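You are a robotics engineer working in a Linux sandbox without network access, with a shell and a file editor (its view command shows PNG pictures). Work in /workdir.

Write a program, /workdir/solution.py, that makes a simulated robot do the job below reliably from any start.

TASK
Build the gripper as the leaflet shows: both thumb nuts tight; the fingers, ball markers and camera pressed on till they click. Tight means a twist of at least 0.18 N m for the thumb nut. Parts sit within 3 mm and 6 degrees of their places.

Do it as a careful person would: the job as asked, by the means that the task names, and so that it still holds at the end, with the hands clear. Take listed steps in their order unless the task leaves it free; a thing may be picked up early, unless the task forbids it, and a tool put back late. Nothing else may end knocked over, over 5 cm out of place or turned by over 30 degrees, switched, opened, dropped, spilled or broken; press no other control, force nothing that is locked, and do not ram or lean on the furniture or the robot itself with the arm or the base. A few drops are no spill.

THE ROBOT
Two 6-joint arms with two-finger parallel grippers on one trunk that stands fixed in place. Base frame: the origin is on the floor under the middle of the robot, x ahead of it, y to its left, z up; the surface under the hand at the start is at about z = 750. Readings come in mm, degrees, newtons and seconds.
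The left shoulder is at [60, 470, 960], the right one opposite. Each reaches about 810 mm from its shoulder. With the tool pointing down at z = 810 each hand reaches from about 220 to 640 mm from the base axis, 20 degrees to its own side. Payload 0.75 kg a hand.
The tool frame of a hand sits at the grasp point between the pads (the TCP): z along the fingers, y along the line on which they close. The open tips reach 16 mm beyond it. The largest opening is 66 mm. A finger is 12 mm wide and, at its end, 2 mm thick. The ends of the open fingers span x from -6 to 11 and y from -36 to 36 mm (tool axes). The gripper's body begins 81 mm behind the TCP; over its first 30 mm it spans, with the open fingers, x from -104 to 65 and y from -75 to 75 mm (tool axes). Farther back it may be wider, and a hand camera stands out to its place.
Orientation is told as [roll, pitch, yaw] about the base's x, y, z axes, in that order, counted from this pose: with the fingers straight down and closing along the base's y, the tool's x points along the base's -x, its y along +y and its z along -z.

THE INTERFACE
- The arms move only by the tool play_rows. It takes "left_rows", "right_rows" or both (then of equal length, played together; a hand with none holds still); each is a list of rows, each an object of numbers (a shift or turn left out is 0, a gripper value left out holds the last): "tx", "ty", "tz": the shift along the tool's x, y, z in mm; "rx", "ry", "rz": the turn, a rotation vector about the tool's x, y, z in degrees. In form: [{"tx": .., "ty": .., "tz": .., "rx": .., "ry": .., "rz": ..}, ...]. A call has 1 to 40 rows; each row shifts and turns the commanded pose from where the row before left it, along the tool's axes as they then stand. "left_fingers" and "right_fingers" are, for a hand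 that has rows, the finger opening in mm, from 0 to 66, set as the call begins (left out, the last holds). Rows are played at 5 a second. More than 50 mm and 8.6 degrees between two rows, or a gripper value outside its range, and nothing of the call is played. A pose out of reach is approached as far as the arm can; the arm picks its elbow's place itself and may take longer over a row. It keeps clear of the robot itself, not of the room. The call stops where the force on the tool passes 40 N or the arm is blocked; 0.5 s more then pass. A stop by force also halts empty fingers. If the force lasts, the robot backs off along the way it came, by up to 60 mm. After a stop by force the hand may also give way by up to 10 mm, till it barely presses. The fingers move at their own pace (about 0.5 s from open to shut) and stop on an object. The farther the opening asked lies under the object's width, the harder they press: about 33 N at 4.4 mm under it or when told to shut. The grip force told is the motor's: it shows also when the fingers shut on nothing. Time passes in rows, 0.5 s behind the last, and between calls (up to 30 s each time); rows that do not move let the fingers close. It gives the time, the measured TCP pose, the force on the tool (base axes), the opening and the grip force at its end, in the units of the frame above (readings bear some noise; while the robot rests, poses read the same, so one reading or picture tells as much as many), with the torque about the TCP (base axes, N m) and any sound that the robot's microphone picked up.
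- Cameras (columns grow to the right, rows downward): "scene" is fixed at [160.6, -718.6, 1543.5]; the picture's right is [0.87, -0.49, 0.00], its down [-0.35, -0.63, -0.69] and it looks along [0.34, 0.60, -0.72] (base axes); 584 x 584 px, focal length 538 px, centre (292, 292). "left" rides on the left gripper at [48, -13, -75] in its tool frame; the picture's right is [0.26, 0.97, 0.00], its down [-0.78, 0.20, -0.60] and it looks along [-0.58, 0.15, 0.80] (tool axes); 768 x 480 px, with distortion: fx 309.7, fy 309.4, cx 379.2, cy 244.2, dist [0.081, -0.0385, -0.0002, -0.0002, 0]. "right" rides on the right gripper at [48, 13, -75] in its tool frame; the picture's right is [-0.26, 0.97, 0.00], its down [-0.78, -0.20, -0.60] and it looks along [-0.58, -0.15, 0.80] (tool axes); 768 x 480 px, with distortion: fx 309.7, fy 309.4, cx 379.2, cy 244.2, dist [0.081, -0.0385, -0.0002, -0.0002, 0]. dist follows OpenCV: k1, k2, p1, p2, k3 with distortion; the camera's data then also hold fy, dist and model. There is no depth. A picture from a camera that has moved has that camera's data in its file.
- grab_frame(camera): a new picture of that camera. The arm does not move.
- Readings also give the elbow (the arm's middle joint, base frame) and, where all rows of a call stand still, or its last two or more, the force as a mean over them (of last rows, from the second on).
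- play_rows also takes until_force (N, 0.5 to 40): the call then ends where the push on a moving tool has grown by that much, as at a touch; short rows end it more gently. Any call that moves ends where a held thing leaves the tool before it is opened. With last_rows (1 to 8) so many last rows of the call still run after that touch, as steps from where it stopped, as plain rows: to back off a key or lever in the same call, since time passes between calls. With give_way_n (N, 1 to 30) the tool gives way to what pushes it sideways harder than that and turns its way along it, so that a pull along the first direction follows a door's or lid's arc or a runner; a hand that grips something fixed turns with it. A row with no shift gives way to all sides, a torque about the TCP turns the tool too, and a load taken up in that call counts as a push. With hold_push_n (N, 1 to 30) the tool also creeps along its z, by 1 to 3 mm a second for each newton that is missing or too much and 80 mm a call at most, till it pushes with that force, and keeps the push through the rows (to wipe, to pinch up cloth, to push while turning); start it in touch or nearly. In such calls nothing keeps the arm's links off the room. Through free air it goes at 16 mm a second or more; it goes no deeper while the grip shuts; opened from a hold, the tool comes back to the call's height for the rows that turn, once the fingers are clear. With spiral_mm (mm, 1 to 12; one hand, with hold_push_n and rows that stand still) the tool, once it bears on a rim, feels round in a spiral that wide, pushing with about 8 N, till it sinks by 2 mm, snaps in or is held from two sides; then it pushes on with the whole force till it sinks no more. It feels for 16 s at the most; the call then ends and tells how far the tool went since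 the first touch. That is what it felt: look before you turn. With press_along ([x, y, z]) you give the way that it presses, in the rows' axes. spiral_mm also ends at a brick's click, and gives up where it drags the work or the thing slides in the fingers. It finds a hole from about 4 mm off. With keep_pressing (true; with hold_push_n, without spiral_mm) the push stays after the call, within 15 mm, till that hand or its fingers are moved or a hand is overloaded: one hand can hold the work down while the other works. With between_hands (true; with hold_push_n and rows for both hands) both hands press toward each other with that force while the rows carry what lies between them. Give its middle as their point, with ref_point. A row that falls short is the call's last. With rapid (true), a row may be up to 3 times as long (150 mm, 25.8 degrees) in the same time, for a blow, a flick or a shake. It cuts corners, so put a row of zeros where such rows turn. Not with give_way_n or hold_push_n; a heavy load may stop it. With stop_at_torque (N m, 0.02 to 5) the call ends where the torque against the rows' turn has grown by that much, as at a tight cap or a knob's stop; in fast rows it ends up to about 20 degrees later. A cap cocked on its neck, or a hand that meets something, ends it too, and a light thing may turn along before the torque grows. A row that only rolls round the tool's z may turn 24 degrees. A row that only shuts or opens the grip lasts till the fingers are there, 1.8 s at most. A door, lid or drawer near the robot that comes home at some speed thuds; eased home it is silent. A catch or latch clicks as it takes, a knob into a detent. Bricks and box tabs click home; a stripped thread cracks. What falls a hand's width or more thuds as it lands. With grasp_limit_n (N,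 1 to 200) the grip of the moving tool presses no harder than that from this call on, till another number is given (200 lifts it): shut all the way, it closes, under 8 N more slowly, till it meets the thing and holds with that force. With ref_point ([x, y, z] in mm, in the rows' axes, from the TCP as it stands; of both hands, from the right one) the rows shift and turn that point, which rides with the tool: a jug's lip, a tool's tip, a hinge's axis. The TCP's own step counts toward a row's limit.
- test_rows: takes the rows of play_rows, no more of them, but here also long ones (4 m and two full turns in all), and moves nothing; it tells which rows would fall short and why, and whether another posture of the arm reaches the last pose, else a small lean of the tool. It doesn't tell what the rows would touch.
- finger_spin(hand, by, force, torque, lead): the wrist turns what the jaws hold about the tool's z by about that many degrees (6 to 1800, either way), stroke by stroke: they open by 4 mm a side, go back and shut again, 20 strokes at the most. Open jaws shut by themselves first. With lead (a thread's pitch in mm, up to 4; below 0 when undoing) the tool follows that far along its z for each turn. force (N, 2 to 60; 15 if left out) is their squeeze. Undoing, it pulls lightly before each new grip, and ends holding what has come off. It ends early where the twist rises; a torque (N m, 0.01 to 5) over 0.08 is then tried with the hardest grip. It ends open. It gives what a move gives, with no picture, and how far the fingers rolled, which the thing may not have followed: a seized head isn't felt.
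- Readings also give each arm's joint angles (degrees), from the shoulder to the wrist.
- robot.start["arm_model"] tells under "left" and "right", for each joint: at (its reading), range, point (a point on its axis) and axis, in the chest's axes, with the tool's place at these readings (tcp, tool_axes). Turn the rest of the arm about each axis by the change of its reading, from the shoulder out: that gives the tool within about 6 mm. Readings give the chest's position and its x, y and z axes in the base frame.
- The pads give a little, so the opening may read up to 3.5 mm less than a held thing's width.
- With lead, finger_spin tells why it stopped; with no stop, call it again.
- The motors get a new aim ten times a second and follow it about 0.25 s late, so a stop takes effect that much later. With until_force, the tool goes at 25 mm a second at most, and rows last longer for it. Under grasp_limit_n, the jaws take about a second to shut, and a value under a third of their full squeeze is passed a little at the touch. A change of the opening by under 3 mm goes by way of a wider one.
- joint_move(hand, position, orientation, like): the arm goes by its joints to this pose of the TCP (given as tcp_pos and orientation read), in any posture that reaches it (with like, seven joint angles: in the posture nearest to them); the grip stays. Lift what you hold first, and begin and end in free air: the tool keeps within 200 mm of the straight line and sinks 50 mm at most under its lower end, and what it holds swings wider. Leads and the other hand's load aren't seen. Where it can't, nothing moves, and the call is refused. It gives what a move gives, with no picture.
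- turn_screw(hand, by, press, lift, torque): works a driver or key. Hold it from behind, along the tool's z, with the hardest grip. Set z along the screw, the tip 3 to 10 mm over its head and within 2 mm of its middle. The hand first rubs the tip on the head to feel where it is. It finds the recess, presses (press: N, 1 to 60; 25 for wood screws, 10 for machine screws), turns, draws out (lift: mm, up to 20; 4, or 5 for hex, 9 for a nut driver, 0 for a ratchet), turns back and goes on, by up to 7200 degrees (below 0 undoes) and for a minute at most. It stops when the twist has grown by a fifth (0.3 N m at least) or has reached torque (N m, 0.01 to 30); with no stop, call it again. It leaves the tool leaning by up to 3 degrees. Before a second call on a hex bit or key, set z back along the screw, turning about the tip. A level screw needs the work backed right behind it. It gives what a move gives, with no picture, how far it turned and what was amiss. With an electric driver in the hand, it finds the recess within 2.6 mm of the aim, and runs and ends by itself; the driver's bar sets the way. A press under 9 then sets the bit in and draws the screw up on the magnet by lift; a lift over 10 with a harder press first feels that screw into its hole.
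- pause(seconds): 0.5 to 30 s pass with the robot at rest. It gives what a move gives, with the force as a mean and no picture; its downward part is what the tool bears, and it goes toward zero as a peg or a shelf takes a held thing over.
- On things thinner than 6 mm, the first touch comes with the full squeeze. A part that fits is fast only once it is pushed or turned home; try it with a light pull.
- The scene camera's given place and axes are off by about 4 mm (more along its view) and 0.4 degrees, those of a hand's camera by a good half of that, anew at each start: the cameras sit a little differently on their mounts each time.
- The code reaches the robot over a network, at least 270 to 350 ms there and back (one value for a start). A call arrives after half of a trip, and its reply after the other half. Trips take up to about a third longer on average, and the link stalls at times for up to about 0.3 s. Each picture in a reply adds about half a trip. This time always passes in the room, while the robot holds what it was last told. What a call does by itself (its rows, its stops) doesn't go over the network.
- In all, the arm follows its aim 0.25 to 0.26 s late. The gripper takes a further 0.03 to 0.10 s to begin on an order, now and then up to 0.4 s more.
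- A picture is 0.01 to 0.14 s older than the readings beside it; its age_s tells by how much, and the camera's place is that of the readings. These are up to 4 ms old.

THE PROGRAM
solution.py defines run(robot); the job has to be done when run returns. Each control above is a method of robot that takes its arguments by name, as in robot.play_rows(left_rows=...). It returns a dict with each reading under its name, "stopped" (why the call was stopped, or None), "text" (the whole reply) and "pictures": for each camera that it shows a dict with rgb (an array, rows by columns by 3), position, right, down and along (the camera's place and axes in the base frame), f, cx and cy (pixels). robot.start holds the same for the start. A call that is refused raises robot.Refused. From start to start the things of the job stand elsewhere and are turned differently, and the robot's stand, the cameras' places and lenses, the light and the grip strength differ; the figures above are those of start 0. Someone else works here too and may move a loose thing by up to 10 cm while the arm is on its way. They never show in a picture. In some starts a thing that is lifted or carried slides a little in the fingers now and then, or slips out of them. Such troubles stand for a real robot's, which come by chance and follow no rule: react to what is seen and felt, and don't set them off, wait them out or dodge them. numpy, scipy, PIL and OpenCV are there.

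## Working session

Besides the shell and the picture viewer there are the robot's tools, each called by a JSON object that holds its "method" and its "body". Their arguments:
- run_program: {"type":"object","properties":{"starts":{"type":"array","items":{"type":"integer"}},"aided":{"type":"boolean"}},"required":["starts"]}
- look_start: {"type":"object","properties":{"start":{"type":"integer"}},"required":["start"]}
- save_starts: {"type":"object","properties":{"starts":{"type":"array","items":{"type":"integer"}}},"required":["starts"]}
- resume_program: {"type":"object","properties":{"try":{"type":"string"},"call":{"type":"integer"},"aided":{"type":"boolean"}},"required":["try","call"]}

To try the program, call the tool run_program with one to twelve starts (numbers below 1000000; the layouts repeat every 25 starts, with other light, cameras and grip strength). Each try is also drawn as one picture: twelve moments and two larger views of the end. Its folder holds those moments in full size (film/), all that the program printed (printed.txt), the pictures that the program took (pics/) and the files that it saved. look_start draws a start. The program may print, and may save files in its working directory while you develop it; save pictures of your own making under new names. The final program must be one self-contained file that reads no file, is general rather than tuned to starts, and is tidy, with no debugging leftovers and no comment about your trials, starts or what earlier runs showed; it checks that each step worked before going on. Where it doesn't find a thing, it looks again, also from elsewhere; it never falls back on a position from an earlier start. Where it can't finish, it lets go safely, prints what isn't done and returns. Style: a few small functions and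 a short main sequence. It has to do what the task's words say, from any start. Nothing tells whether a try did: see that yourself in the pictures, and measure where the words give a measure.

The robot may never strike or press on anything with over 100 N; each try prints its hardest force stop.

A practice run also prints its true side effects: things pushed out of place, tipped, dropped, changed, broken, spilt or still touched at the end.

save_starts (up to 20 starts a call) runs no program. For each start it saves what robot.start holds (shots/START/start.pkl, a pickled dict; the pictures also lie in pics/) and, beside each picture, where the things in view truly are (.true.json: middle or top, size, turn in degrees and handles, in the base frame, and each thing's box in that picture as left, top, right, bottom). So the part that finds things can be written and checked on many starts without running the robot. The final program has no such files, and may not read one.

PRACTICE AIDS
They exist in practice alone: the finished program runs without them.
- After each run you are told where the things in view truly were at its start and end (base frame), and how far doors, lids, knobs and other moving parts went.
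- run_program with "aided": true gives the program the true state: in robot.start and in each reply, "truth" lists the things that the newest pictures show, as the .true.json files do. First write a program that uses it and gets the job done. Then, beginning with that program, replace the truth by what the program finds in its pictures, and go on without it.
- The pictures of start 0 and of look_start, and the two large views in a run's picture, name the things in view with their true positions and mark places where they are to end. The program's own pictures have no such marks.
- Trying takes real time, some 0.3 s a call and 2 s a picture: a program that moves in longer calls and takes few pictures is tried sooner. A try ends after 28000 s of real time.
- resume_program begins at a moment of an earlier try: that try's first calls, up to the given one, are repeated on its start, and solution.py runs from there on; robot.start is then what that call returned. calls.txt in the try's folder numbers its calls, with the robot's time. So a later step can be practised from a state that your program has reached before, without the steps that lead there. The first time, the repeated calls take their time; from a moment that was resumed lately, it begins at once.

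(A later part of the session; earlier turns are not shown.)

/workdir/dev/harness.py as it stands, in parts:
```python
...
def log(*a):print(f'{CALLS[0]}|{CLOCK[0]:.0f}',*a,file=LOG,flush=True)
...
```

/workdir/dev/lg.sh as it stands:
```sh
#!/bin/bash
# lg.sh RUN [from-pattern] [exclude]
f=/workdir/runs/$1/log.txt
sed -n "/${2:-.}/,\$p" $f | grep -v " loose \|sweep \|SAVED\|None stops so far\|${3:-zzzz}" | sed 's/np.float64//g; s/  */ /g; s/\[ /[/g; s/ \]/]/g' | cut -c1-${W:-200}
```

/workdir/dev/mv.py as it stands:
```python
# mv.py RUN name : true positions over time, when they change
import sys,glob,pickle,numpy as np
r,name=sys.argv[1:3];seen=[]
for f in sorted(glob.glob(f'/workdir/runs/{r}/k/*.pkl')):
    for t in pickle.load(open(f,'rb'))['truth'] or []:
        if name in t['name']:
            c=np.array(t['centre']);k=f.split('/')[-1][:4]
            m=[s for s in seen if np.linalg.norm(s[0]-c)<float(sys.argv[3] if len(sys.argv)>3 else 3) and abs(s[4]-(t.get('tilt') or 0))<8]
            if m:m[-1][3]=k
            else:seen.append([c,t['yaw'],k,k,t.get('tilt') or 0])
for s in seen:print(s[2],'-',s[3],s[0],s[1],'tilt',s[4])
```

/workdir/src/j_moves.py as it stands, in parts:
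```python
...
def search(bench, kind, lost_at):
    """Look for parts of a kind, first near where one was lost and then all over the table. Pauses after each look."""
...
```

```bash
cd /workdir; grep -n "pop" runs/025_start*/log.txt | cut -c1-150; sed -n 95,136p src/b_shape.py; W=170 dev/lg.sh 025_start102 '===== 5' 'creep\| base \|load ' | sed '/===== 6/q' | head -90
```

```text
runs/025_start112/log.txt:751:686|1660    > play_rows None heard: pop
runs/025_start119/log.txt:495:489|1206    > play_rows None heard: pop
runs/025_start119/log.txt:660:623|1525    > play_rows None heard: pop
runs/025_start123/log.txt:696:716|1860    > play_rows None heard: pop
    def finish(self):
        """Pack the lists into arrays and drop edges that lie flat against another solid."""
        self.edges, self.spots, self.solids, self.blocks = map(np.array, (self.edges, self.spots, self.solids, self.blocks))
        point, face_a, face_b, radius = self.edges[:, :3], self.edges[:, 6:9], self.edges[:, 9:12], self.edges[:, 12:13]
        corner = point + radius * (face_a + face_b)
        a, b = self.inside(corner + 0.2 * (face_a - face_b)), self.inside(corner + 0.2 * (face_b - face_a))
        both = self.inside(corner + 0.2 * (face_a + face_b))
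        seam = (self.edges[:, 15] == CORNER) & (((a | b) & ~both) | (a & b))
        self.edges = self.edges[~seam]
        self.low = (self.blocks[:, :3] - self.blocks[:, 3:6]).min(0)
        self.high = (self.blocks[:, :3] + self.blocks[:, 3:6]).max(0)
        self.middle, self.size = (self.low + self.high) / 2, norm(self.high - self.low)
        return self

    def inside(self, points):
        return self.distances(points) < 0

    def distances(self, points):
        """How far each point (own axes) lies outside the shape."""
        off, is_round = np.abs(points[:, None] - self.blocks[:, :3]), self.blocks[:, 6] > 0
        off[:, is_round, 0] = np.hypot(off[:, is_round, 0], off[:, is_round, 1])
        out = off - self.blocks[:, 3:6]
        out[:, is_round, 1] = -100
        return (np.linalg.norm(out.clip(0), axis=2) + out.max(2).clip(None, 0)).min(1)

    def hides(self, points, eye):
        """Which points (own axes) lie behind a solid, as seen from `eye`."""
        ways = self.solids[..., :3].reshape(-1, 3)
        start = ways @ eye - self.solids[..., 3].ravel()
        reach = self.solids[..., 4].ravel()
        rate = 1 / ((points - eye) @ ways.T + 1e-9)
        middle, half = (-start * rate).reshape(len(points), -1, 5), np.abs(reach * rate).reshape(len(points), -1, 5)
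        enter, leave = (middle - half).max(2), (middle + half).min(2)
        return ((enter < leave) & (enter < 0.997) & (leave > 0)).any(1)


def ball_directions(count):
    height = 1 - (2 * np.arange(count) + 1) / count
    angle = 2.39996 * np.arange(count)
    return np.c_[np.sqrt(1 - height ** 2) * np.cos(angle), np.sqrt(1 - height ** 2) * np.sin(angle), height]


299|725 ===== 5 rack wall 975
299|725 plans [((1.7), 5, 'right', 0, 11.5, 31.5, [574.0, -503.0, 766.0], np.True_)]
301|732 refit rack [(0.04), (0.13)] [-29.74 20.71 13.96 82.04 2.84 1.81] False off 270
301|732 TROUBLE rack it is not where it was
315|758 refit rack [(0.23), (0.21)] [-0.76 1.18 4.13 14.44 -3.23 -6.08] False off 194
331|796 refit rack [(0.11), (0.34)] [40.97 -3.42 13.67 0.06 101.05 7.6] False off 160
339|817 refit rack [(0.54), (0.53)] [-5.06 5.69 2.46 0.9 -0.98 4.71] False off 15
341|823 refit rack [(0.59), (0.53)] [-0.77 0.56 1.4 2.34 0.55 -3.27] False off 14
341|823 plans [((34.9), None, 'right', 110, 11, 31, [685.0, -240.0, 751.0], np.False_)]
344|840 refit rack [(0.79)] [-1.01 2.26 -1.27 -2.79 -0.08 4.77] False off 15
348|847 refit rack [(0.65), (0.34)] [0.36 -1.51 -0.44 -2.83 -0.74 -2.55] False off 15
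350|853 > play_rows stopped in row 8 (right hand): the force on the tool passed its limit at 40 N (the readings are from after the stop); the commanded pose is now the me
352|862 > play_rows stopped in row 3 (right hand): the force on the tool passed its limit at 40 N (the readings are from after the stop); the commanded pose is now the me
352|862 at grasp [21.35 1.18 -30.43 -1.01 3.12 -0.48] gap 0.0 11
354|866 TROUBLE rack the grasp missed
354|866 plans [((45.7), None, 'right', 120, 11, 31, [684.0, -240.0, 748.0], np.False_)]
357|870 refit rack [(0.74)] [-1.76 5.43 0.78 0.82 0.94 7.26] False off 17
361|878 refit rack [(0.6), (0.34)] [0.22 -4.97 -0.72 0.92 -1.01 -7.75] False off 15
364|886 at grasp [0.25 -0.22 -0.26 0.04 -0.37 0.] gap 9.9 11
372|910 put [-0.13 -1.82 -2.61 -0.82 0.53 0.55]
374|914 plans [((24.9), None, 'right', 90, 11, 31, [297.0, -243.0, 756.0], np.False_)]
376|920 refit rack [(0.68), (0.69)] [0.52 1.93 -3.66 -1.11 3.74 -0.07] False off 9
380|928 refit rack [(0.43), (0.28)] [-0.14 -1.02 -0.1 -0.29 0.14 2.59] False off 9
382|933 at grasp [-0.25 0.03 1.32 -0.17 0.07 0.23] gap 10.0 11
388|943 put [1.06 1.44 0.14 -0.12 0.02 -0.08]
390|947 plans [((28.9), None, 'right', 90, 11, 31, [294.0, -244.0, 756.0], np.False_)]
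392|951 refit rack [(0.53), (0.45)] [-1.21 4.58 -0.31 -0.01 0.49 2.27] False off 9
395|956 refit rack [(0.35), (0.21)] [0.44 -0.33 1.69 4.9 -0.07 2.69] False off 10
395|956 TROUBLE rack it is not where it was
399|964 refit rack [(0.58), (0.51)] [3.29 1.12 2.04 5.72 -3.78 6.28] False off 11
401|971 refit rack [(0.37), (0.53)] [2.04 -1.02 2.63 23.85 1.1 -8.56] False off 8
403|977 refit rack [(0.1), (0.51)] [43.49 1.98 15.12 -9.03 -1.33 20.4] False off 381
413|1000 refit rack [(0.17), (0.31)] [12.17 4.43 38.61 6.49 -70.59 9.42] False off 235
415|1004 refit rack [(0.13), (0.44)] [5.29 8.08 84.99 6.86 -83.24 12.21] False off 378
417|1009 refit rack [(0.32), (0.38)] [-6.28 5.51 29.74 0.39 -16.89 -177.84] False off 100
421|1020 refit rack [(0.68), (0.66)] [0.43 1.24 -0.9 10.45 -0.7 -3.8] False off 8
423|1026 refit rack [(0.49), (0.61)] [4.79 -5.01 -0.05 -17.5 -4.24 -16.4] False off 9
425|1036 refit rack [(0.43), (0.53)] [0.5 -9.6 -1.06 0.77 1.69 9.64] False off 9
435|1062 refit rack [(0.44), (0.66)] [-30.33 -5.02 35.66 116.72 -31.24 111.2] False off 9
437|1070 refit rack [(0.32), (0.45)] [-1.63 -1.02 7.33 40. -3.35 3.52] False off 10
439|1076 refit rack [(0.37), (0.71)] [-4.96 -9.6 8.52 -112.61 8.6 -0.41] False off 7
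441|1082 refit rack [(0.53), (0.61)] [-1.41 1.09 1.91 11.41 -0.52 7.25] False off 8
443|1092 refit rack [(0.61), (0.56)] [-0.81 3.83 -0.68 -0.44 -1.21 17.17] False off 9
447|1104 refit rack [(0.7), (0.59)] [-1.44 0.82 -4.07 -11.74 0.32 3.6] False off 9
449|1112 refit rack [(0.6), (0.51)] [-2.15 -3.63 -0.77 -9.92 1.81 6.75] False off 8
449|1112 plans [((30.1), None, 'right', 90, 11, 31, [296.0, -245.0, 753.0], np.False_)]
451|1122 refit rack [(0.63), (0.6)] [0.81 2.66 1.2 9.08 -1.95 -7.36] False off 8
456|1133 refit rack [(0.46), (0.25)] [1.35 1.39 0.74 2.67 0.06 2.26] False off 9
460|1142 at grasp [-0.1 -0.18 0.27 0.16 -0.06 0.18] gap 10.0 11
466|1152 put [0.96 1.23 0.36 0.12 -0.1 0.06]
468|1156 plans [((32.9), None, 'right', 90, 11, 31, [294.0, -245.0, 756.0], np.False_)]
470|1160 refit rack [(0.56), (0.63)] [-1.77 -1.22 -1.33 -18.46 1.65 9.02] False off 8
470|1160 TROUBLE rack it lies otherwise than it seemed
470|1160 SKIPPED 5
470|1160 ===== 6 cover wall 1452
```

```bash
cd /workdir; W=150 dev/lg.sh 025_start100 '===== 5' 'creep\| base \|load \|line ' | sed '/===== 6/q' | head -70; echo; W=150 dev/lg.sh 025_start115 '===== 5' 'creep\| base \|load \|line ' | sed '/===== 6/q' | head -100
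```

```text
277|637 ===== 5 rack wall 920
277|637 plans [((1.9), 4, 'right', 0, 11.5, 31.5, [514.0, -154.0, 772.0], np.True_)]
280|649 refit rack [(0.1), (0.38)] [-39.37 10.62 1.43 -86.25 2.69 -5.28] False off 237
280|649 TROUBLE rack it is not where it was
284|660 refit rack [(0.26), (0.38)] [3.5 5.89 11.47 16.96 -15.33 8.48] False off 250
294|680 refit rack [(0.08), (0.4)] [16.26 -63.65 11.62 -102.59 -6.41 9.32] False off 388
296|683 refit rack [(0.03), (0.39)] [13.59 -4.21 35.91 5.51 3.28 -8.31] False off 288
299|696 refit rack [(0.06), (0.42)] [-32.6 9.55 4.92 24.59 -111.31 -114.8] False off 466
302|707 refit rack [(0.39), (0.37)] [-2.99 1.67 1.17 -13.17 -1.47 -7.36] False off 216
305|722 refit rack [(0.22), (0.43)] [14.37 -33.95 6.16 -57.48 86.33 -58.16] False off 783
307|728 refit rack [(0.2), (0.42)] [11.82 14.9 2.99 14.92 130.87 119.29] False off 349
322|768 refit rack [(0.35), (0.43)] [6.53 1.92 -0.41 1.79 -13.18 170.11] False off 317
336|814 refit rack [(0.42), (0.39)] [-1.26 -2.74 -2.18 -11.61 -1.07 -2.28] False off 302
371|933 refit rack [(0.57), (0.49)] [-1.53 3.63 -1.04 -6.35 0.89 4.08] False off 335
373|939 refit rack [(0.26), (0.17)] [2.85 -1.18 1.12 -6.22 -2.36 -2.41] False off 336
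377|947 refit rack [(0.0), (0.13)] [-24.83 -9.38 18.57 -109.6 12.56 -120.79] False off 360
381|963 refit rack [(0.37), (0.51)] [-10.39 -3.03 72.4 -17.39 6.35 165.38] False off 542
405|1041 refit rack [(0.09), (0.4)] [-39.4 -50.48 7.58 -25.74 114.55 -88.61] False off 778
415|1064 refit rack [(0.46), (0.49)] [1.93 3.67 5.14 -10.41 -0.83 0.92] False off 800
417|1072 refit rack [(0.06), (0.43)] [-68.22 18.21 -10.76 -0.35 -17.9 -22.49] False off 700
419|1076 refit rack [(0.08), (0.32)] [40.51 2.73 6.3 -15.89 -1.28 -2.47] False off 705
421|1082 refit rack [(0.43), (0.48)] [31.84 5.18 56.2 -7.6 -80.78 4.11] False off 771
423|1090 refit rack [(0.23), (0.67)] [-35.38 -7.81 4.67 -95.39 2.96 -4.26] False off 22
425|1098 refit rack [(0.61), (0.7)] [-1.51 7.42 5.33 -0.56 131.28 -121.44] True off 4
425|1098 plans [((2.7), 4, 'right', 0, 11, 31, [349.0, -13.0, 769.0], np.True_)]
428|1118 refit rack [(0.74)] [-0.36 -2.04 -0.05 -0.13 -0.28 -0.26] True off 4
432|1125 refit rack [(0.71)] [0.06 -0.13 -0.46 -0.01 -0.01 -0.15] True off 5
434|1129 at grasp [-0.58 1.23 1.91 -0.13 -0.08 0.13] gap 9.8 11
445|1153 peck [0.98 0.87 5.54 -0.08 -0.06 0.12] [0.8, 0.8, 3.2] False
446|1153 at [0.88 1.11 5.16 0.01 -0.05 0.11]
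447|1155 lowered [0.95 0.94 -0.23 0.02 -0.05 0.41] [-0.9, -0.2, 4.6] False
448|1155 height -0.1
452|1162 seat rack 0.81 [0.65 1.16 -0.03 2.06 -0.01 0.59] TRUE [0.3 2. -0.1] yaw 0 tilt 0
452|1162 ===== 6 cover wall 1494

277|706 ===== 5 rack wall 924
277|706 plans [((1.7), 4, 'right', 0, 11.5, 31.5, [483.0, -421.0, 774.0], np.True_)]
279|712 refit rack [(0.05), (0.2)] [-18.55 -33.21 6.74 -93.86 4.17 -6.26] False off 323
279|712 TROUBLE rack it is not where it was
291|737 refit rack [(0.38), (0.24)] [2.16 -2.75 -0.96 -0.15 2.53 4.14] False off 222
299|755 refit rack [(0.14), (0.57)] [-4.27 -3.17 48.4 165.48 18.32 -29.45] False off 256
301|761 refit rack [(0.23), (0.31)] [16.57 -4.76 23.05 -168.89 4.61 2.97] False off 280
326|825 refit rack [(0.13), (0.34)] [-19.21 -8.66 -6.69 3.19 -76.61 25.17] False off 343
348|904 refit rack [(0.18), (0.39)] [-10.41 -2.59 44.99 170.1 -3.62 53.33] False off 615
356|924 refit rack [(0.0), (0.43)] [8.26 -14.75 42.49 6.07 -32.37 174.81] False off 544
362|944 refit rack [(0.38), (0.48)] [4.4 -0.27 -10.18 -2.22 0.68 -5.06] False off 606
370|966 refit rack [(0.37), (0.5)] [-10.74 -2.35 -9.78 18.16 -32.3 3.49] False off 893
372|974 refit rack [(0.23), (0.57)] [-81.14 -64.53 9.28 84.42 -57.77 -41.52] False off 981
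376|986 refit rack [(0.18), (0.41)] [-65. -0.45 29.36 -26.81 13.61 2.5] False off 848
384|1007 refit rack [(0.3), (0.43)] [-20.24 -4.62 -3.54 -13.05 -0.86 169.24] False off 713
387|1018 refit rack [(0.32), (0.65)] [0.16 2.46 9.22 114.51 5.37 -24.93] True off 4
389|1023 refit rack [(0.66), (0.65)] [-0.05 1.15 -1.12 -0.11 -0.23 -0.08] True off 5
389|1023 plans [((17.8), None, 'right', 50, 11, 31, [797.0, -443.0, 769.0], np.True_)]
392|1041 refit rack [(0.65), (0.63)] [-0.19 1.16 -0.43 0.07 -0.25 -0.09] True off 6
395|1046 refit rack [(0.62), (0.29)] [-0.15 -0.92 -0.42 0.2 0.04 -0.24] True off 5
398|1053 at grasp [3.67 5.32 -3.58 -0.52 0.57 -0.53] gap 9.9 11
406|1075 put [0.59 0.33 -1.6 -0.12 0.4 0.22]
408|1078 plans [((1.7), 4, 'right', 0, 11.5, 31.5, [319.0, -245.0, 771.0], np.True_)]
410|1084 refit rack [(0.63), (0.62)] [0.18 0.25 -0.9 0.67 -0.15 1.54] True off 4
414|1092 refit rack [(0.61), (0.57)] [0.1 -0.08 -0.43 0.27 -0.16 -0.24] True off 4
416|1098 at grasp [-1.01 0.23 0.43 -0.13 0.15 -0.22] gap 9.9 11.5
427|1122 peck [-0.61 1.06 9.54 0.3 -0.02 0.22] [0.7, 0.5, 7.2] False
428|1125 peck [1.51 -1.4 8.77 -0.1 -0.2 -0.09] [3.2, 3.6, 10.3] False
429|1128 peck [-2.49 -0.7 8.72 -0.28 0.3 -0.1] [2.5, 5.1, 8.5] False
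430|1128 at [-2.22 -0.03 9.25 -0.93 -0.63 -0.02]
431|1134 bear 2.5 2.5 [-0.06 0.04 9.27 -0.03 -0.35 0.15] [-6.7, -11.5, 3.0] False
432|1134 at [-0.14 -0.09 9.49 -0.11 -0.59 0.25]
433|1140 bear 2.5 4 [0.55 -1.11 9.32 -0.51 -0.29 0.45] [-7.1, -10.5, 5.0] False
434|1140 at [0.73 -0.85 9.65 -0.46 -0.39 0.39]
444|1158 peck [-1.79 1.42 9.39 0.46 0.46 0.09] [3.1, 5.6, 8.0] False
445|1161 peck [2.39 -0.75 9.15 -0.06 -0.02 -0.32] [-2.1, -7.0, 8.7] False
446|1164 peck [-3.14 -0.35 8.78 0.05 0.35 0.67] [1.6, 1.1, 9.6] False
447|1164 at [-2.71 -0.6 9.62 -0.16 -0.47 0.73]
448|1170 bear 2.5 2.5 [-0.36 -0.66 9.46 -0.25 0.15 -0.04] [-6.9, -10.3, 2.0] False
449|1170 at [-0.07 -0.67 9.82 -0.33 -0.31 -0.04]
450|1176 bear 2.5 4 [0.32 -0.38 9.86 0.17 -0.03 0.19] [-6.5, -10.6, 4.1] False
451|1176 at [0.54 -0.28 9.72 0.17 -0.43 0.23]
460|1191 peck [-0.48 0.02 9.77 0.07 0.03 0.01] [0.9, 0.4, 10.8] False
461|1194 peck [0.22 0.55 9.66 -0.04 0.02 0.42] [1.6, 1.8, 9.4] False
462|1197 peck [-0.16 0.5 9.32 0.08 0.15 -0.58] [1.7, 2.3, 9.8] False
463|1197 at [0.19 0.37 9.59 0.07 -0.5 -0.68]
464|1203 bear 2.5 2.5 [0.51 -0.37 9.51 -0.12 -0.11 -0.25] [-6.5, -9.6, 3.3] False
465|1203 at [0.73 -0.3 9.78 -0.31 -0.64 -0.15]
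466|1209 bear 2.5 4 [0.29 -0.57 9.85 -0.09 -0.05 -0.03] [-6.6, -11.3, 5.2] False
467|1209 at [0.39 -0.4 9.81 -0.09 -0.25 0.06]
473|1219 peck [-0.79 0.58 9.39 0.46 0.2 0.25] [1.9, 0.8, 9.0] False
474|1222 peck [-0.38 0.28 9.05 0.16 0.21 -0.14] [0.7, 4.3, 9.6] False
475|1225 peck [0.4 0.91 8.64 0.06 0.22 -0.24] [1.8, 4.2, 9.0] False
476|1225 at [0.96 0.57 9.48 0.08 -0.52 -0.29]
477|1231 bear 2.5 2.5 [0.26 -0.12 9.3 -0.01 -0.12 -0.27] [-5.6, -9.7, 4.1] False
478|1231 at [0.72 -0.14 9.51 -0.12 -0.48 -0.25]
479|1237 bear 2.5 4 [0.87 0.13 9.35 -0.22 -0.39 0.06] [-6.8, -11.1, 4.9] False
480|1237 at [1.19 -0.18 9.49 -0. -0.81 0.11]
486|1246 peck [-0.8 0.5 9.6 0.19 0.18 0.01] [2.1, 3.0, 9.2] False
487|1249 peck [-0.16 1.06 9.23 -0.01 0.28 0.13] [1.7, 2.2, 9.2] False
488|1252 peck [0.47 0.1 9.01 0.18 -0.11 -0.4] [1.7, -0.4, 9.3] False
489|1252 at [0.16 0.42 9.17 -0.19 -0.76 -0.13]
490|1258 bear 2.5 2.5 [-0.26 -0.04 9.14 -0.17 -0.16 -0.21] [-6.0, -10.3, 4.7] False
491|1258 at [-0.07 0.01 9.32 -0.4 -0.54 -0.13]
492|1264 bear 2.5 4 [0.24 1.01 9.33 0.2 -0.17 0.04] [-6.6, -10.8, 5.5] False
493|1264 at [0.88 0.47 9.38 0.49 -0.18 0.29]
494|1267 TROUBLE rack it does not go in
500|1285 put [-0.24 -0.72 0.38 -0.27 0.36 0.26]
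502|1289 plans [((1.7), 4, 'right', 0, 11.5, 31.5, [320.0, -244.0, 769.0], np.True_)]
504|1291 refit rack [(0.66), (0.63)] [1.03 0.28 0.1 0.49 -0.11 0.65] True off 2
508|1299 refit rack [(0.61), (0.59)] [-0.79 -0.16 0.16 -0.15 -0.08 -0.7] True off 2
511|1307 at grasp [-0.3 0.18 -0.31 0.07 -0.03 0.21] gap 9.9 11.5
522|1332 peck [-1.06 0.5 8.66 0.28 0.29 0.22] [2.2, 3.1, 8.8] False
523|1335 peck [0.03 -0.36 8.25 -0.02 0.22 -0.68] [0.5, 1.0, 8.4] False
524|1338 peck [-1.25 2.53 10.54 0.59 0.47 0.62] [1.7, 3.8, 11.3] False
525|1338 at [-0.68 3.02 11.28 0.52 -0.6 0.27]
526|1344 bear 2.5 2.5 [1.64 0.14 9.18 -0.18 -0.07 -0.19] [-6.4, -11.5, 3.9] False
527|1344 at [1.91 0.16 9.49 -0.59 -0.34 0.07]
528|1351 bear 2.5 4 [1.96 0.53 9.09 0.31 -0.06 0.28] [-6.5, -10.0, 4.8] False
529|1351 at [2.37 0.51 9.37 0.05 -0.84 0.46]
536|1363 peck [-0.25 0.28 9.05 0.28 0.14 0.39] [-3.4, -6.1, 6.9] False
537|1366 peck [-1.27 -0.02 8.18 0.09 0.57 -0.49] [4.2, 7.1, 10.0] False
538|1369 peck [0.01 1.75 6.96 0.48 0.44 0.3] [2.9, 5.4, 8.3] False
539|1369 at [0.13 1.93 7.34 0.43 0.51 0.71]
540|1371 lowered [-2.28 1.07 0.96 -0.08 0.25 -0.37] [-2.8, -6.8, 7.6] False
541|1371 height 9.9
542|1374 bear 4 0 [2.08 0.86 0.27 -0.09 -0.31 0.2] [2.4, 2.1, -1.2] False
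543|1375 lowered [1.25 0.71 0.51 -0.08 -0.09 -0.39] [0.1, -1.6, 1.2] False
544|1375 height 0.6
548|1381 seat rack 0.8 [1.26 0.27 -0.93 0.35 0.24 -0.11] TRUE [1.5 -0.4 -0.1] yaw -1 tilt 0
548|1381 ===== 6 cover wall 1785
```

```bash
cd /workdir; for s in 100 102 115; do echo == $s; grep "loose rack" runs/025_start$s/log.txt | head -6; W=170 dev/lg.sh 025_start$s '===== 4' 'creep\| base \|load \|line ' | sed '/===== 5/q' | head -12; python dev/mv.py 025_start$s 'rack' 6; done
```

```text
== 100
98|262   loose rack 0.71 [ 535. -251.  770.] -48 up err 6.0
98|262   loose rack 0.69 [ 514. -154.  772.] -106 up err 8.4
98|262   loose rack 0.5 [ 684. -269.  773.] -178 up err 147.2
98|262   loose rack 0.48 [689. 230. 774.] -109 up err 414.3
98|262   loose rack 0.47 [802. 606. 772.] 31 up err 804.6
98|262   loose rack 0.47 [654. 120. 774.] -110 up err 299.8
247|580 ===== 4 rack wall 830
247|580 plans [((1.7), 5, 'right', 0, 11.5, 31.5, [535.0, -251.0, 770.0], np.True_), ((1.9), 4, 'right', 0, 11.5, 31.5, [514.0, -154.0, 772.0], np.True_)]
249|586 refit rack [(0.54), (0.36)] [0.13 -2.85 -0.63 -0.06 -0.13 5.4] True off 6
253|593 refit rack [(0.66), (0.65)] [-2.01 -0.04 -0.17 -0.04 0.23 0.39] True off 6
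258|605 at grasp [-3.25 -0.84 -0.41 0.01 -0.08 -0.27] gap 9.8 11.5
269|626 peck [-1.06 0.05 8.92 0.07 0.14 0.11] [1.9, 1.7, 7.6] False
270|629 peck [2.29 -0.84 3.76 -0.03 -0.06 0.03] [1.9, 2.3, 1.8] False
271|629 at [2.64 -0.17 3.57 -0.21 0.06 0.36]
272|631 lowered [-0.45 0.86 -0.89 0.12 -0.06 -0.35] [-5.7, -11.6, 1.9] False
273|631 height -0.8
277|637 seat rack 0.84 [-0.01 0.66 -0.35 0.05 -0.72 -0.54] TRUE [0.3 1. -0.1] yaw -1 tilt 0
277|637 ===== 5 rack wall 920
0007 - 0253 [ 539. -247.  770.] 132.0 tilt 0
0007 - 0213 [ 520. -148.  770.] 74.0 tilt 0
0216 - 0432 [349.  -9. 770.] 91.0 tilt 0
0260 - 0260 [ 534. -248.  815.] 138.0 tilt 0
0262 - 0262 [299. -22. 849.] 90.0 tilt 1
0265 - 0268 [299. -20. 839.] 91.0 tilt 1
0271 - 0273 [299. -24. 827.] 91.0 tilt 1
0277 - 0779 [300. -20. 822.] 90.0 tilt 0
0436 - 0436 [349. -11. 814.] 91.0 tilt 0
0439 - 0439 [265. -38. 852.] -90.0 tilt 2
0442 - 0444 [266. -37. 839.] -90.0 tilt 2
0446 - 0448 [264. -36. 828.] -89.0 tilt 2
0452 - 0779 [265. -36. 822.] -89.0 tilt 0
== 102
104|277   loose rack 0.63 [ 572. -503.  770.] -104 up err 15.7
104|277   loose rack 0.45 [ 405. -262.  773.] -93 up err 287.2
104|277   loose rack 0.44 [ 669. -242.  773.] -84 up err 29.9
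104|277   loose rack 0.43 [ 546. -333.  773.] -64 up err 163.0
240|572 ===== 4 rack wall 789
242|578 refit rack [(0.76)] [-0.34 2.38 -4.32 -0.1 0.04 0.09] True off 15
266|655 refit rack [(0.28), (0.57)] [-1.61 13.69 -1.66 -0.12 -0.07 0.19] True off 18
268|661 refit rack [(0.72)] [-1.86 3.42 -5.84 0.14 -0.09 -0.57] True off 15
268|661 plans [((1.7), 4, 'right', 0, 11.5, 31.5, [574.0, -503.0, 766.0], np.True_), ((1.7), 4, 'right', 0, 11.5, 31.5, [573.0, -503.0, 766.0], np.True_)]
271|672 refit rack [(0.72)] [0.33 0.25 -0.46 0.6 0.33 -0.08] True off 16
275|679 refit rack [(0.66), (0.44)] [-0.38 0.51 -0.2 -0.12 0.07 -0.17] True off 15
277|685 at grasp [-0.03 -1.73 0.7 -0.09 0.1 -0.1] gap 9.9 11.5
292|717 peck [-0.18 1.38 4.63 -0.02 0.12 0.07] [-0.2, -0.6, 3.4] False
293|717 at [-0.28 1.3 4.49 0.12 0.1 0.1]
294|719 lowered [-0.14 1.09 0.19 0.14 -0. 0.15] [-0.9, 0.5, 4.7] False
295|719 height 0.3
== 115
105|301   loose rack 0.72 [ 481. -420.  773.] -95 up err 2.9
105|301   loose rack 0.53 [780. 336. 774.] 169 up err 780.4
105|301   loose rack 0.51 [855. 643. 773.] 88 up err 1089.3
105|301   loose rack 0.43 [838. 612. 774.] -141 up err 1057.4
234|587 ===== 4 rack wall 783
237|601 refit rack [(0.16), (0.45)] [-14.58 -12.26 2.98 4.28 -139.83 -90.22] False off 771
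239|606 refit rack [(0.28), (0.5)] [13.77 -51.64 1.42 -0.75 -0.21 -164.23] True off 1105
252|653 refit rack [(0.42), (0.8)] [1.67 6.96 6.64 84.5 -4.01 1.79] True off 5
252|653 plans [((1.7), 5, 'right', 0, 11.5, 31.5, [484.0, -420.0, 773.0], np.True_), ((1.7), 4, 'right', 0, 11.5, 31.5, [483.0, -421.0, 774.0], np.True_)]
254|662 refit rack [(0.74)] [1.55 -1.6 0.22 0.61 0.09 0.37] True off 4
259|671 refit rack [(0.71)] [0.14 0.05 -0.24 0.57 -0.03 -0.24] True off 4
261|676 at grasp [-0.57 -0.54 0.55 0.19 -0.03 0.11] gap 9.9 11.5
270|698 peck [-0.8 0.92 4.87 -0.07 0.28 0.22] [1.4, 0.4, 3.3] False
271|698 at [-0.99 1.08 4.97 0.02 0.29 0.11]
272|700 lowered [0.37 0.59 0.13 -0.08 0.08 -0.06] [-0.4, 0.3, 6.6] False
273|700 height 0.3
0007 - 0259 [ 478. -420.  774.] 84.0 tilt 0
0007 - 0395 [ 792. -444.  770.] 127.0 tilt 0
0263 - 0263 [ 476. -420.  821.] 84.0 tilt 2
0266 - 0266 [271. -52. 847.] -92.0 tilt 1
0269 - 0269 [272. -52. 837.] -93.0 tilt 1
0271 - 0273 [271. -52. 828.] -92.0 tilt 1
0277 - 0866 [272. -51. 822.] -93.0 tilt 0
0400 - 0400 [ 787. -446.  809.] 115.0 tilt 5
0403 - 0497 [ 317. -242.  796.] -60.0 tilt 0
0410 - 0508 [ 316. -243.  770.] -60.0 tilt 0
0418 - 0513 [ 318. -242.  819.] -60.0 tilt 0
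0420 - 0420 [307. -36. 845.] 89.0 tilt 3
0423 - 0539 [306. -37. 837.] 88.0 tilt 3
0437 - 0532 [306. -37. 851.] 88.0 tilt 1
0541 - 0541 [308. -33. 828.] 88.0 tilt 12
0544 - 0866 [307. -37. 824.] 87.0 tilt 2Traceback (most recent call last):
  File "/workdir/dev/mv.py", line 10, in <module>
    else:seen.append([c,t['yaw'],k,k,t.get('tilt') or 0])
                        ~^^^^^^^
KeyError: 'yaw'
```

```bash
cd /workdir; sed -i "s/seen.append(\[c,t\['yaw'\]/seen.append([c,t.get('yaw')/" dev/mv.py; python dev/mv.py 025_start102 rack 6 | head; W=170 dev/lg.sh 025_start100 '^20[0-9]|' 'creep\| base \|load \|line ' | head -24; cat > dev/pk.py <<'E'
import re,glob,sys,collections
kind=sys.argv[1]
for f in sorted(glob.glob('/workdir/runs/02[345]_*/log.txt')):
    cur=None;out=[]
    for l in open(f):
        if '=====' in l:
            if out:print(f.split('/')[-2][:12],' '.join(out[:9]),len(out))
            cur=kind in l;out=[]
        m=re.search(r' (peck|bear [\d.]+ [\d.]+) \[(.*?)\]',l)
        if cur and m:
            v=list(map(float,m[2].split()));out.append('%s(%.1f,%.1f|%.0f)'%(m[1][0],v[0],v[1],v[2]))
    if out:print(f.split('/')[-2][:12],' '.join(out[:9]),len(out))
E
python dev/pk.py rack
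```

```text
0007 - 0361 [ 690. -228.  756.] 105.0 tilt 92
0007 - 0275 [ 583. -492.  770.] 76.0 tilt 0
0279 - 0279 [ 577. -492.  812.] 75.0 tilt 1
0282 - 0282 [282. -46. 850.] -92.0 tilt 1
0285 - 0285 [286. -48. 845.] -93.0 tilt 13
0288 - 0291 [280. -47. 835.] -92.0 tilt 2
0293 - 0690 [281. -47. 827.] -91.0 tilt 1
0311 - 0335 [ 695. -750.  800.] None tilt 0
0366 - 0366 [ 692. -226.  797.] 132.0 tilt 91
0369 - 0369 [ 305. -231.  785.] -41.0 tilt 89
202|481 seat deck 0.8 [0.12 -0.24 -0.38 -0.5 -0.22 0.03] TRUE [0. 0. 0.] yaw 0 tilt 0
202|481 ===== 3 pinion wall 680
202|481 plans [((15.7), 3, 'right', -40, 14, 34, [768.0, -356.0, 763.0], np.True_), ((12.7), None, 'right', 50, 14, 34, [768.0, -356.0, 763.0], np.True_)]
205|499 refit pinion [(0.75)] [3.36 -1.55 -0.71 -0.04 0.18 0.08] True off 9
209|506 refit pinion [(0.74)] [0.34 -0.19 0.08 -0.15 -0.06 0.26] True off 8
211|510 at grasp [-1. -0.92 0.05 -0.03 -0.15 0.23] gap 12.6 14
218|528 put [0.63 -2.34 1.83 -0.24 -0. 0.14]
220|532 plans [((0.1), 3, 'right', 0, 14, 34, [322.0, -243.0, 762.0], np.True_)]
222|537 refit pinion [(0.68), (0.68)] [-0.49 2.09 1.94 0.24 -0.04 -0.02] True off 5
226|544 refit pinion [(0.7), (0.69)] [0.33 0.03 -0.04 0.04 -0.06 0.58] True off 5
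228|549 at grasp [1.45 0.75 0.01 -0.01 0.44 0.24] gap 12.9 14
239|569 peck [-1.46 -4.33 14.55 -1.08 0.64 -0.14] [0.5, -0.1, 12.1] False
240|572 peck [0.43 0.22 8.1 -0.48 0.21 0.28] [0.9, 2.2, 5.5] False
241|572 at [0.34 -0.81 4.98 4.95 0.37 0.44]
242|574 lowered [0.21 -1.03 -0.91 -0.16 -0.07 0.04] [5.3, 11.7, -3.1] False
243|574 height -1.1
247|580 seat pinion 0.68 [0.25 0.72 1.2 0.11 0.07 -0.03] TRUE [0.7 1.2 0.6] yaw 0 tilt 0
247|580 ===== 4 rack wall 830
247|580 plans [((1.7), 5, 'right', 0, 11.5, 31.5, [535.0, -251.0, 770.0], np.True_), ((1.9), 4, 'right', 0, 11.5, 31.5, [514.0, -154.0, 772.0], np.True_)]
249|586 refit rack [(0.54), (0.36)] [0.13 -2.85 -0.63 -0.06 -0.13 5.4] True off 6
253|593 refit rack [(0.66), (0.65)] [-2.01 -0.04 -0.17 -0.04 0.23 0.39] True off 6
258|605 at grasp [-3.25 -0.84 -0.41 0.01 -0.08 -0.27] gap 9.8 11.5
269|626 peck [-1.06 0.05 8.92 0.07 0.14 0.11] [1.9, 1.7, 7.6] False
270|629 peck [2.29 -0.84 3.76 -0.03 -0.06 0.03] [1.9, 2.3, 1.8] False
024_start10 p(-0.2,-0.6|3) 1
024_start10 p(0.8,1.2|4) 1
024_start13 p(-0.7,0.5|4) 1
024_start14 p(-0.3,0.9|10) p(-0.7,-1.4|9) p(-1.2,2.3|10) b(3.6,-1.7|3) 4
024_start14 p(-3.2,0.8|4) 1
024_start16 p(-1.6,1.5|10) p(-0.6,-0.7|7) b(-0.4,-0.5|8) b(0.6,-0.7|9) p(-1.7,0.7|8) p(-0.6,-0.6|7) b(-0.1,-0.7|8) b(2.2,0.5|3) b(1.2,0.8|3) 19
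024_start16 p(1.7,2.1|5) 1
024_start18 p(0.5,1.9|4) 1
024_start18 p(0.1,-1.0|9) p(-0.2,-0.0|4) 2
024_start21 p(0.5,-0.3|9) p(1.4,1.0|9) p(0.1,0.1|9) b(-1.6,1.3|5) 4
024_start21 p(0.5,-1.1|4) 1
024_start3 p(-0.2,-0.2|5) 1
024_start3 p(1.9,1.2|9) p(-1.2,3.1|10) p(1.8,-2.4|10) b(0.8,1.6|4) 4
024_start4 p(1.1,-0.6|8) p(1.2,-0.2|8) p(0.3,0.7|8) b(-3.0,0.7|3) 4
024_start4 p(1.2,-0.5|6) 1
024_start5 p(-1.3,-1.3|9) p(0.5,2.4|10) p(-1.6,-1.0|8) b(2.1,-0.8|5) 4
024_start5 p(-0.2,0.8|4) 1
024_start6 p(-0.0,0.2|4) 1
024_start6 p(-1.3,0.1|9) p(-1.0,0.5|8) p(0.9,-0.6|6) 3
024_start8 p(-1.5,0.7|5) 1
024_start9 p(-0.7,0.8|8) p(-3.4,-0.6|8) p(5.0,0.7|2) b(0.1,-0.4|0) 4
024_start9 p(-0.1,1.1|4) 1
025_start100 p(-1.1,0.1|9) p(2.3,-0.8|4) 2
025_start100 p(1.0,0.9|6) 1
025_start101 p(1.8,-0.8|9) p(-3.8,2.1|2) 2
025_start101 p(-0.7,0.3|8) p(0.3,0.5|5) 2
025_start102 p(-0.2,1.4|5) 1
025_start107 p(-1.4,0.4|5) 1
025_start107 p(1.3,1.3|11) p(0.4,0.6|9) p(-1.9,-0.9|4) 3
025_start111 p(-1.6,-1.9|11) p(3.0,1.2|5) 2
025_start111 p(-0.9,0.8|3) 1
025_start112 p(1.1,0.2|3) 1
025_start112 p(-0.2,-0.5|8) b(2.5,0.6|8) b(0.4,0.4|2) b(3.0,-0.3|-1) 4
025_start115 p(-0.8,0.9|5) 1
025_start115 p(-0.6,1.1|10) p(1.5,-1.4|9) p(-2.5,-0.7|9) b(-0.1,0.0|9) b(0.6,-1.1|9) p(-1.8,1.4|9) p(2.4,-0.8|9) p(-3.1,-0.3|9) b(-0.4,-0.7|9) 34
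025_start117 p(0.6,0.1|5) 1
025_start117 p(1.1,-0.6|2) 1
025_start119 p(0.9,0.3|5) 1
025_start119 p(0.5,-0.7|3) 1
025_start120 p(-0.5,-0.1|5) 1
025_start120 p(0.3,-0.3|10) p(0.5,-0.1|10) p(-1.1,0.4|3) 3
025_start122 p(1.1,-0.9|4) 1
025_start122 p(0.7,-0.5|9) p(0.6,0.8|6) 2
025_start123 p(-1.1,0.4|6) 1
025_start123 p(-0.7,0.6|9) p(-0.5,0.7|9) p(-0.8,1.5|7) 3
```

```bash
cd /workdir; for k in deck pinion cover marker camera; do echo $k; python dev/pk.py $k | awk '{printf "%s ", $NF}'; echo; done; W=170 dev/lg.sh 025_start122 '^43[0-9]|' 'creep\| base \|load ' | head -40; python dev/mv.py 025_start122 marker 4;  python dev/mv.py 025_start122 finger 4; python dev/mv.py 025_start122 nut 4 | head
```

```text
deck
1 2 20 4 2 4 8 1 1 2 2 3 4 3 2 1 1 1 1 1 5 1 1 3 
pinion
1 1 2 1 3 3 1 3 3 2 3 3 2 2 1 1 4 2 4 2 4 4 1 
cover
2 5 2 26 3 9 5 1 10 5 11 6 1 2 2 5 6 4 3 2 2 2 2 5 
marker
6 10 2 1 1 1 1 1 4 1 1 3 1 1 1 2 2 1 
camera
2 2 2 2 9 1 1 6 
430|1071 refit thumb nut [(0.79)] [0.14 0.34 1.2 0.43 0.2 -0.72] False off 8
434|1078 refit thumb nut [(0.63), (0.63)] [-0.11 0.21 0.15 -0.24 -0.19 -0.83] False off 8
436|1083 at grasp [0.69 0.17 0.46 0.01 0.06 0.52] gap 23.4 25
440|1096 > play_rows None right hand out of reach, approached as far as the arm can: row 2 (row 2: joint 6 at its end (1 is at the shoulder); short by 15.0 mm and 1.0 deg
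440|1096 travel stopped clock: 1095.7
left_tcp_pos: [229.4, 567.8, 1091.7]
left_orientation: [5.7, 2.1, -0.1]
left_force: [-0.5, -0.2, -0.7]
left_ft_torque: [0.0, 0.02, -0.02]
left_finger_gap: 64.4
left_finger_force: 0.0
left_joint angles: [-23.8, -31.0, 0.0, 112.9, -6.2, 97.8, -24.8]
left_elbow: [-34.9, 427.9, 1248.0]
rig [-35.32 -14.63 -24.47 -0.8 -0.07 0.92]
447|1122 put [-2.37 0.46 1.16 0.54 1.4 0.79]
449|1126 plans [((2.6), 8, 'right', 0, 25, 45, [322.0, -243.0, 757.0], np.True_)]
450|1128 > play_rows None right hand out of reach, approached as far as the arm can: row 1 (row 1: joint 6 at its end (1 is at the shoulder); short by 12.0 mm and 1.0 deg
450|1128 travel stopped clock: 1127.5
left_tcp_pos: [229.4, 567.8, 1091.7]
left_orientation: [5.7, 2.1, -0.1]
left_force: [-0.6, 0.3, 0.0]
left_ft_torque: [0.01, 0.01, 0.0]
left_finger_gap: 64.4
left_finger_force: 0.0
left_joint angles: [-23.8, -31.0, 0.0, 112.9, -6.2, 97.8, -24.8]
left_elbow: [-34.9, 427.9, 1248.0]
right_ [17.11 -50.78 19.84 -22.94 -64.5 -92.48]
452|1139 > play_rows None right hand out of reach, approached as far as the arm can: row 31 (row 31: joint 4 at its end (1 is at the shoulder); short by 4.0 mm and 5.0 de
452|1139 travel stopped clock: 1139.2
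left_tcp_pos: [229.4, 567.8, 1091.7]
left_orientation: [5.7, 2.1, -0.1]
left_force: [0.1, 0.5, 0.2]
left_ft_torque: [0.01, 0.01, -0.03]
left_finger_gap: 64.4
left_finger_force: 0.1
left_joint angles: [-23.8, -31.0, 0.0, 112.9, -6.2, 97.8, -24.8]
left_elbow: [-34.9, 427.9, 1248.0]
right [10.65 -4.89 -135.42 -7.58 1.37 -11.58]
455|1147 refit thumb nut [(0.04), (0.77)] [-10.33 -14.07 1.35 0.03 0.03 119.9] True off 6
455|1147 TROUBLE thumb nut it lies otherwise than it seemed
0007 - 0592 [ 695. -439.  775.] 152.0 tilt 0
0007 - 0444 [ 558. -422.  779.] 151.0 tilt 0
0093 - 0093 [815. 590. 784.] -76.0 tilt 0
0455 - 0643 [ 609. -433.  762.] 76.0 tilt 90
0596 - 0596 [ 694. -440.  815.] 152.0 tilt 1
0599 - 0599 [338. -70. 818.] -27.0 tilt 1
0602 - 0604 [336. -71. 806.] -27.0 tilt 1
0607 - 0607 [336. -73. 797.] -26.0 tilt 0
0612 - 0643 [337. -73. 792.] -26.0 tilt 0
0007 - 0550 [ 724. -293.  781.] -82.0 tilt 0
0007 - 0444 [ 642. -393.  785.] -172.0 tilt 0
0037 - 0444 [ 538. -440.  756.] -85.0 tilt 0
0455 - 0530 [ 666. -400.  785.] -177.0 tilt 0
0455 - 0636 [ 560. -442.  756.] -89.0 tilt 0
0534 - 0534 [ 664. -402.  824.] -177.0 tilt 1
0536 - 0536 [281. -51. 891.] -86.0 tilt 1
0539 - 0539 [282. -53. 877.] -87.0 tilt 1
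0541 - 0541 [282. -53. 868.] -87.0 tilt 1
0546 - 0643 [286. -53. 859.] -86.0 tilt 5
0554 - 0554 [ 723. -295.  819.] -82.0 tilt 1
0557 - 0557 [ 322. -283.  806.] -150.0 tilt 2
0564 - 0570 [ 321. -285.  781.] -150.0 tilt 0
0574 - 0574 [ 323. -285.  829.] -149.0 tilt 0
0576 - 0576 [293.  -1. 888.] 93.0 tilt 0
0579 - 0579 [293.   1. 878.] 93.0 tilt 1
0581 - 0581 [293.   2. 868.] 94.0 tilt 1
0586 - 0643 [289.   1. 859.] 92.0 tilt 5
0007 - 0326 [ 535. -212.  757.] 48.0 tilt 0
0007 - 0356 [ 603. -105.  757.] 98.0 tilt 0
0329 - 0337 [ 595. -282.  757.] 49.0 tilt 0
0341 - 0341 [ 594. -283.  799.] 49.0 tilt 1
0347 - 0356 [ 580. -108.  762.] 47.0 tilt 90
0360 - 0434 [ 580. -120.  762.] 27.0 tilt 90
0360 - 0360 [ 599. -103.  793.] 104.0 tilt 1
0363 - 0444 [ 319. -240.  781.] -105.0 tilt 2
0370 - 0374 [ 316. -242.  757.] -105.0 tilt 0
0378 - 0378 [ 316. -242.  803.] -107.0 tilt 0
```

```bash
cd /workdir; sed -n 1,59p src/f_arm.py; grep -h "at its end\|out of reach" runs/02[45]_*/log.txt | grep "> play" | sed 's/.*approached as far as the arm can://' | cut -c1-130 | head -40; grep -c "travel stopped" runs/025*/log.txt; grep "right_joint" runs/025_start122/log.txt | head; grep " errors" runs/025*/log.txt | grep -v "^--" | cut -c1-120 | head -24
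```

```text
# ---------------------------------------------------------------- the arms

SIDES = {"left": 1, "right": -1}
UPPER_ARM, FOREARM, HAND = np.array([59.55, 0, 300]), 300.0, 199.75
REACH = 595.0
LIMITS = np.array([[-170, -100, 14, -125, 10, -166], [170, 66, 172, 125, 121, 166]])
SAG = np.array([0, -1.15, -0.55, 0, -0.05, 0])           # degrees from a resting joint to its command
FRICTION = np.array([0.2, 0.65, 0.5, 0.25, 0.22, 0.45])  # degrees by which a moving joint trails
STIFFNESS = np.array([150, 160, 160, 20, 20, 10])        # N m a radian
TRUNK = (865, 910, 960, 1000), (208, 187, 150, 130)      # heights, and the least x of the hand's body at each


def shoulder(side):
    return np.array([60, 470 * SIDES[side], 960.0])


def links(side, q):
    """The frames of the six joints and of the tool."""
    spin = -SIDES[side]
    steps = (shift(*shoulder(side)) @ turn(z=spin * q[0]), turn(y=q[1]), shift(*UPPER_ARM) @ turn(y=q[2]),
             shift(z=FOREARM) @ turn(z=spin * q[3]), turn(y=q[4]), turn(z=spin * q[5]), shift(z=HAND))
    return list(itertools.accumulate(steps, np.matmul))


def tool_at(side, q):
    return links(side, q)[-1]


def wrist_of(side, tool):
    return tool[:3, 3] - HAND * tool[:3, 2] - shoulder(side)


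def joints_for(side, tool):
    wrist, upper, spin = wrist_of(side, tool), norm(UPPER_ARM), -SIDES[side]
    span = np.clip(norm(wrist), 60, upper + FOREARM - 0.01)
    kink = heading(UPPER_ARM[[2, 0]])
    swing = heading(wrist)
    lean = heading((wrist[2], norm(wrist[:2]))) - kink - acos((upper ** 2 + span ** 2 - FOREARM ** 2) / (2 * upper * span))
    bend = 180 + kink - acos((upper ** 2 + FOREARM ** 2 - span ** 2) / (2 * upper * FOREARM))
    rest = (turn(z=swing) @ turn(y=lean + bend)).T @ tool
    return np.array([spin * swing, lean, bend, spin * heading(rest[:, 2]), acos(rest[2, 2]), spin * heading((-rest[2, 0], rest[2, 1]))])


def crowding(gap, wanted):
    return np.inf if gap < 0 else 6 * max(0, 1 - gap / wanted) ** 2


def strain(side, tool):
    """How awkward a pose is for the arm: 0 is easy, infinite is out of reach."""
    span = norm(wrist_of(side, tool))
    if span > REACH:
        return np.inf
    q, body = joints_for(side, tool), apply(tool, [(0, -35, -80), (0, 35, -80), (0, 0, -150)])
    if (q < LIMITS[0]).any() or (q > LIMITS[1]).any():
        return np.inf
    excess = np.array([(span - 560) / 25, (abs(q[5]) - 140) / 20, (30 - q[4]) / 15, abs(q[3]) / 90]).clip(0)
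    return excess @ excess + crowding((body[:, 0] - np.interp(body[:, 2], *TRUNK)).min(), 20)

 row 21 (row 21: joint 1 at its end (1 is at the shoulder); short by 6.0 mm and 1.0 degrees)
 row 11 (row 11: joint 5 at its end (1 is at the shoulder); short by 32.0 mm and 1.0 degrees)
 row 3 (row 3: joint 2 at its end (1 is at the shoulder); short by 20.0 mm and 3.0 degrees)
 row 1 (row 1: joint 2 at its end (1 is at the shoulder); short by 11.0 mm and 1.0 degrees) / stops so far: 1, the hardest at 44 N
 row 1 (row 1: joint 2 at its end (1 is at the shoulder); short by 7.0 mm and 0.0 degrees) / stops so far: 1, the hardest at 44 N
 row 3 (row 3: joint 2 at its end (1 is at the shoulder); short by 9.0 mm and 1.0 degrees) / stops so far: 1, the hardest at 44 N
 row 10 (row 10: joint 5 at its end (1 is at the shoulder); short by 9.0 mm and 1.0 degrees)
 row 34 (row 34: joint 5 at its end (1 is at the shoulder); short by 3.0 mm and 1.0 degrees)
 row 2 (row 2: joint 2, 5 at its end (1 is at the shoulder); short by 7.0 mm and 0.0 degrees)
 row 1 (row 1: joint 2 at its end (1 is at the shoulder); short by 7.0 mm and 1.0 degrees)
 row 16 (row 16: joint 5 at its end (1 is at the shoulder); short by 28.0 mm and 4.0 degrees) / stops so far: 1, the hardest at 40
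 row 2 (row 2: joint 6 at its end (1 is at the shoulder); short by 15.0 mm and 1.0 degrees)
 row 1 (row 1: joint 6 at its end (1 is at the shoulder); short by 12.0 mm and 1.0 degrees)
 row 31 (row 31: joint 4 at its end (1 is at the shoulder); short by 4.0 mm and 5.0 degrees)
runs/025_start100/log.txt:0
runs/025_start101/log.txt:0
runs/025_start102/log.txt:0
runs/025_start107/log.txt:0
runs/025_start111/log.txt:1
runs/025_start112/log.txt:1
runs/025_start115/log.txt:0
runs/025_start117/log.txt:0
runs/025_start119/log.txt:0
runs/025_start120/log.txt:0
runs/025_start122/log.txt:3
runs/025_start123/log.txt:0
runs/025_start100/log.txt:19|46 errors [ 0.17 -0.14  0.14  2.21 -0.35  1.93  0.77  1.2  -0.68  0.25 -0.02 -0.07] [424.66
runs/025_start100/log.txt:33|90 errors [-0.19  0.16  0.13 -0.72  1.25 -0.09  0.05  1.57  1.15  0.12 -0.06 -0.04] [428.96
runs/025_start101/log.txt:19|47 errors [ 0.05  0.28 -0.15  1.32  0.22  1.38  1.54 -1.22  1.33  0.02  0.22  0.11] [511.65
runs/025_start101/log.txt:32|83 errors [-0.22  0.13  0.03  0.96 -0.25  0.81  0.89  0.53 -0.1  -0.03  0.29  0.22] [516.19
runs/025_start102/log.txt:19|46 errors [-0.07  0.58 -0.61 -0.98 -1.93  1.68  1.54  0.98 -1.03 -0.06  0.09  0.  ] [477.22
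runs/025_start102/log.txt:33|91 errors [ 0.4   0.36  0.1  -4.41  2.05  0.4  -0.16  0.54 -2.03  0.21 -0.04 -0.02] [464.61
runs/025_start107/log.txt:24|87 errors [ 0.48  0.45 -0.07 -2.75  1.55 -2.72  0.01 -0.09  0.31 -0.    0.07  0.1 ] [504.04
runs/025_start107/log.txt:39|138 errors [ 1.31 -0.1  -0.58 -1.58 -0.68  1.14  1.12 -0.89 -3.85 -0.07  0.05  0.04] [504.9
runs/025_start111/log.txt:19|49 errors [-0.28  0.23  0.12 -0.75  1.82 -2.82 -0.04  1.37 -3.19 -0.13  0.03  0.07] [ 402.3
runs/025_start111/log.txt:33|97 errors [ 0.21 -0.21 -0.1   1.46 -0.06 -3.5   1.68 -1.61  1.85  0.07  0.08 -0.03] [ 403.4
runs/025_start112/log.txt:19|47 errors [-0.29  0.47 -0.02 -4.5   1.15  1.1   1.25 -0.22  0.53  0.04  0.   -0.04] [542.07
runs/025_start112/log.txt:33|87 errors [ 1.21  0.47 -0.4  -1.96 -0.37  0.91  0.98 -0.31  0.83 -0.27  0.08  0.06] [532.07
runs/025_start115/log.txt:20|56 errors [-0.13  0.09 -0.2   1.8   0.01 -1.89 -0.06 -1.62 -1.97 -0.04 -0.02  0.02] [ 452.2
runs/025_start115/log.txt:34|102 errors [ 0.77  0.02 -0.07 -1.95 -0.97 -1.38  0.03 -0.18  0.28  0.06  0.04  0.01] [ 458.
runs/025_start117/log.txt:20|58 errors [ 0.47  0.7  -0.75 -5.57  1.97 -1.25  0.64 -2.15  4.14 -0.16 -0.26 -0.19] [519.87
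runs/025_start117/log.txt:34|105 errors [ 0.7  -0.11  0.19 -2.04  1.35 -0.98  1.82 -0.23 -0.63  0.07 -0.01 -0.07] [506.4
runs/025_start119/log.txt:23|75 errors [ 0.16  0.07  0.1  -2.13  0.52  0.61 -1.43  0.64  0.49  0.06  0.06  0.06] [499.46
runs/025_start119/log.txt:37|118 errors [-0.1   0.1   0.19  2.05 -2.51  0.82  0.98 -1.25 -1.66  0.24  0.24  0.17] [500.4
runs/025_start120/log.txt:19|48 errors [ 0.02  0.22 -0.24 -0.74  0.21  0.82  0.03  0.19 -1.75 -0.3   0.12  0.08] [453.08
runs/025_start120/log.txt:33|94 errors [ 0.88  0.39 -0.33 -0.57 -2.92  1.6   0.15  1.24  0.45 -0.23  0.15  0.13] [455.17
runs/025_start122/log.txt:19|48 errors [ 0.35  0.03 -0.11  5.78 -1.7  -0.74 -3.39  0.84 -2.3  -0.18 -0.11 -0.  ] [ 407.3
runs/025_start122/log.txt:33|94 errors [-1.32 -0.07  0.14  2.52 -0.49  0.93  0.69  1.49  1.53 -0.08  0.11  0.07] [ 423.2
runs/025_start123/log.txt:23|74 errors [ 0.42  0.05  0.24 -3.26  3.64 -1.84 -1.32  1.1   0.2   0.22  0.11  0.13] [404.15
runs/025_start123/log.txt:37|114 errors [-0.25 -0.52 -0.04  4.17 -0.18 -1.25  0.22  0.26  5.6  -0.23 -0.07 -0.07] [405.5
```

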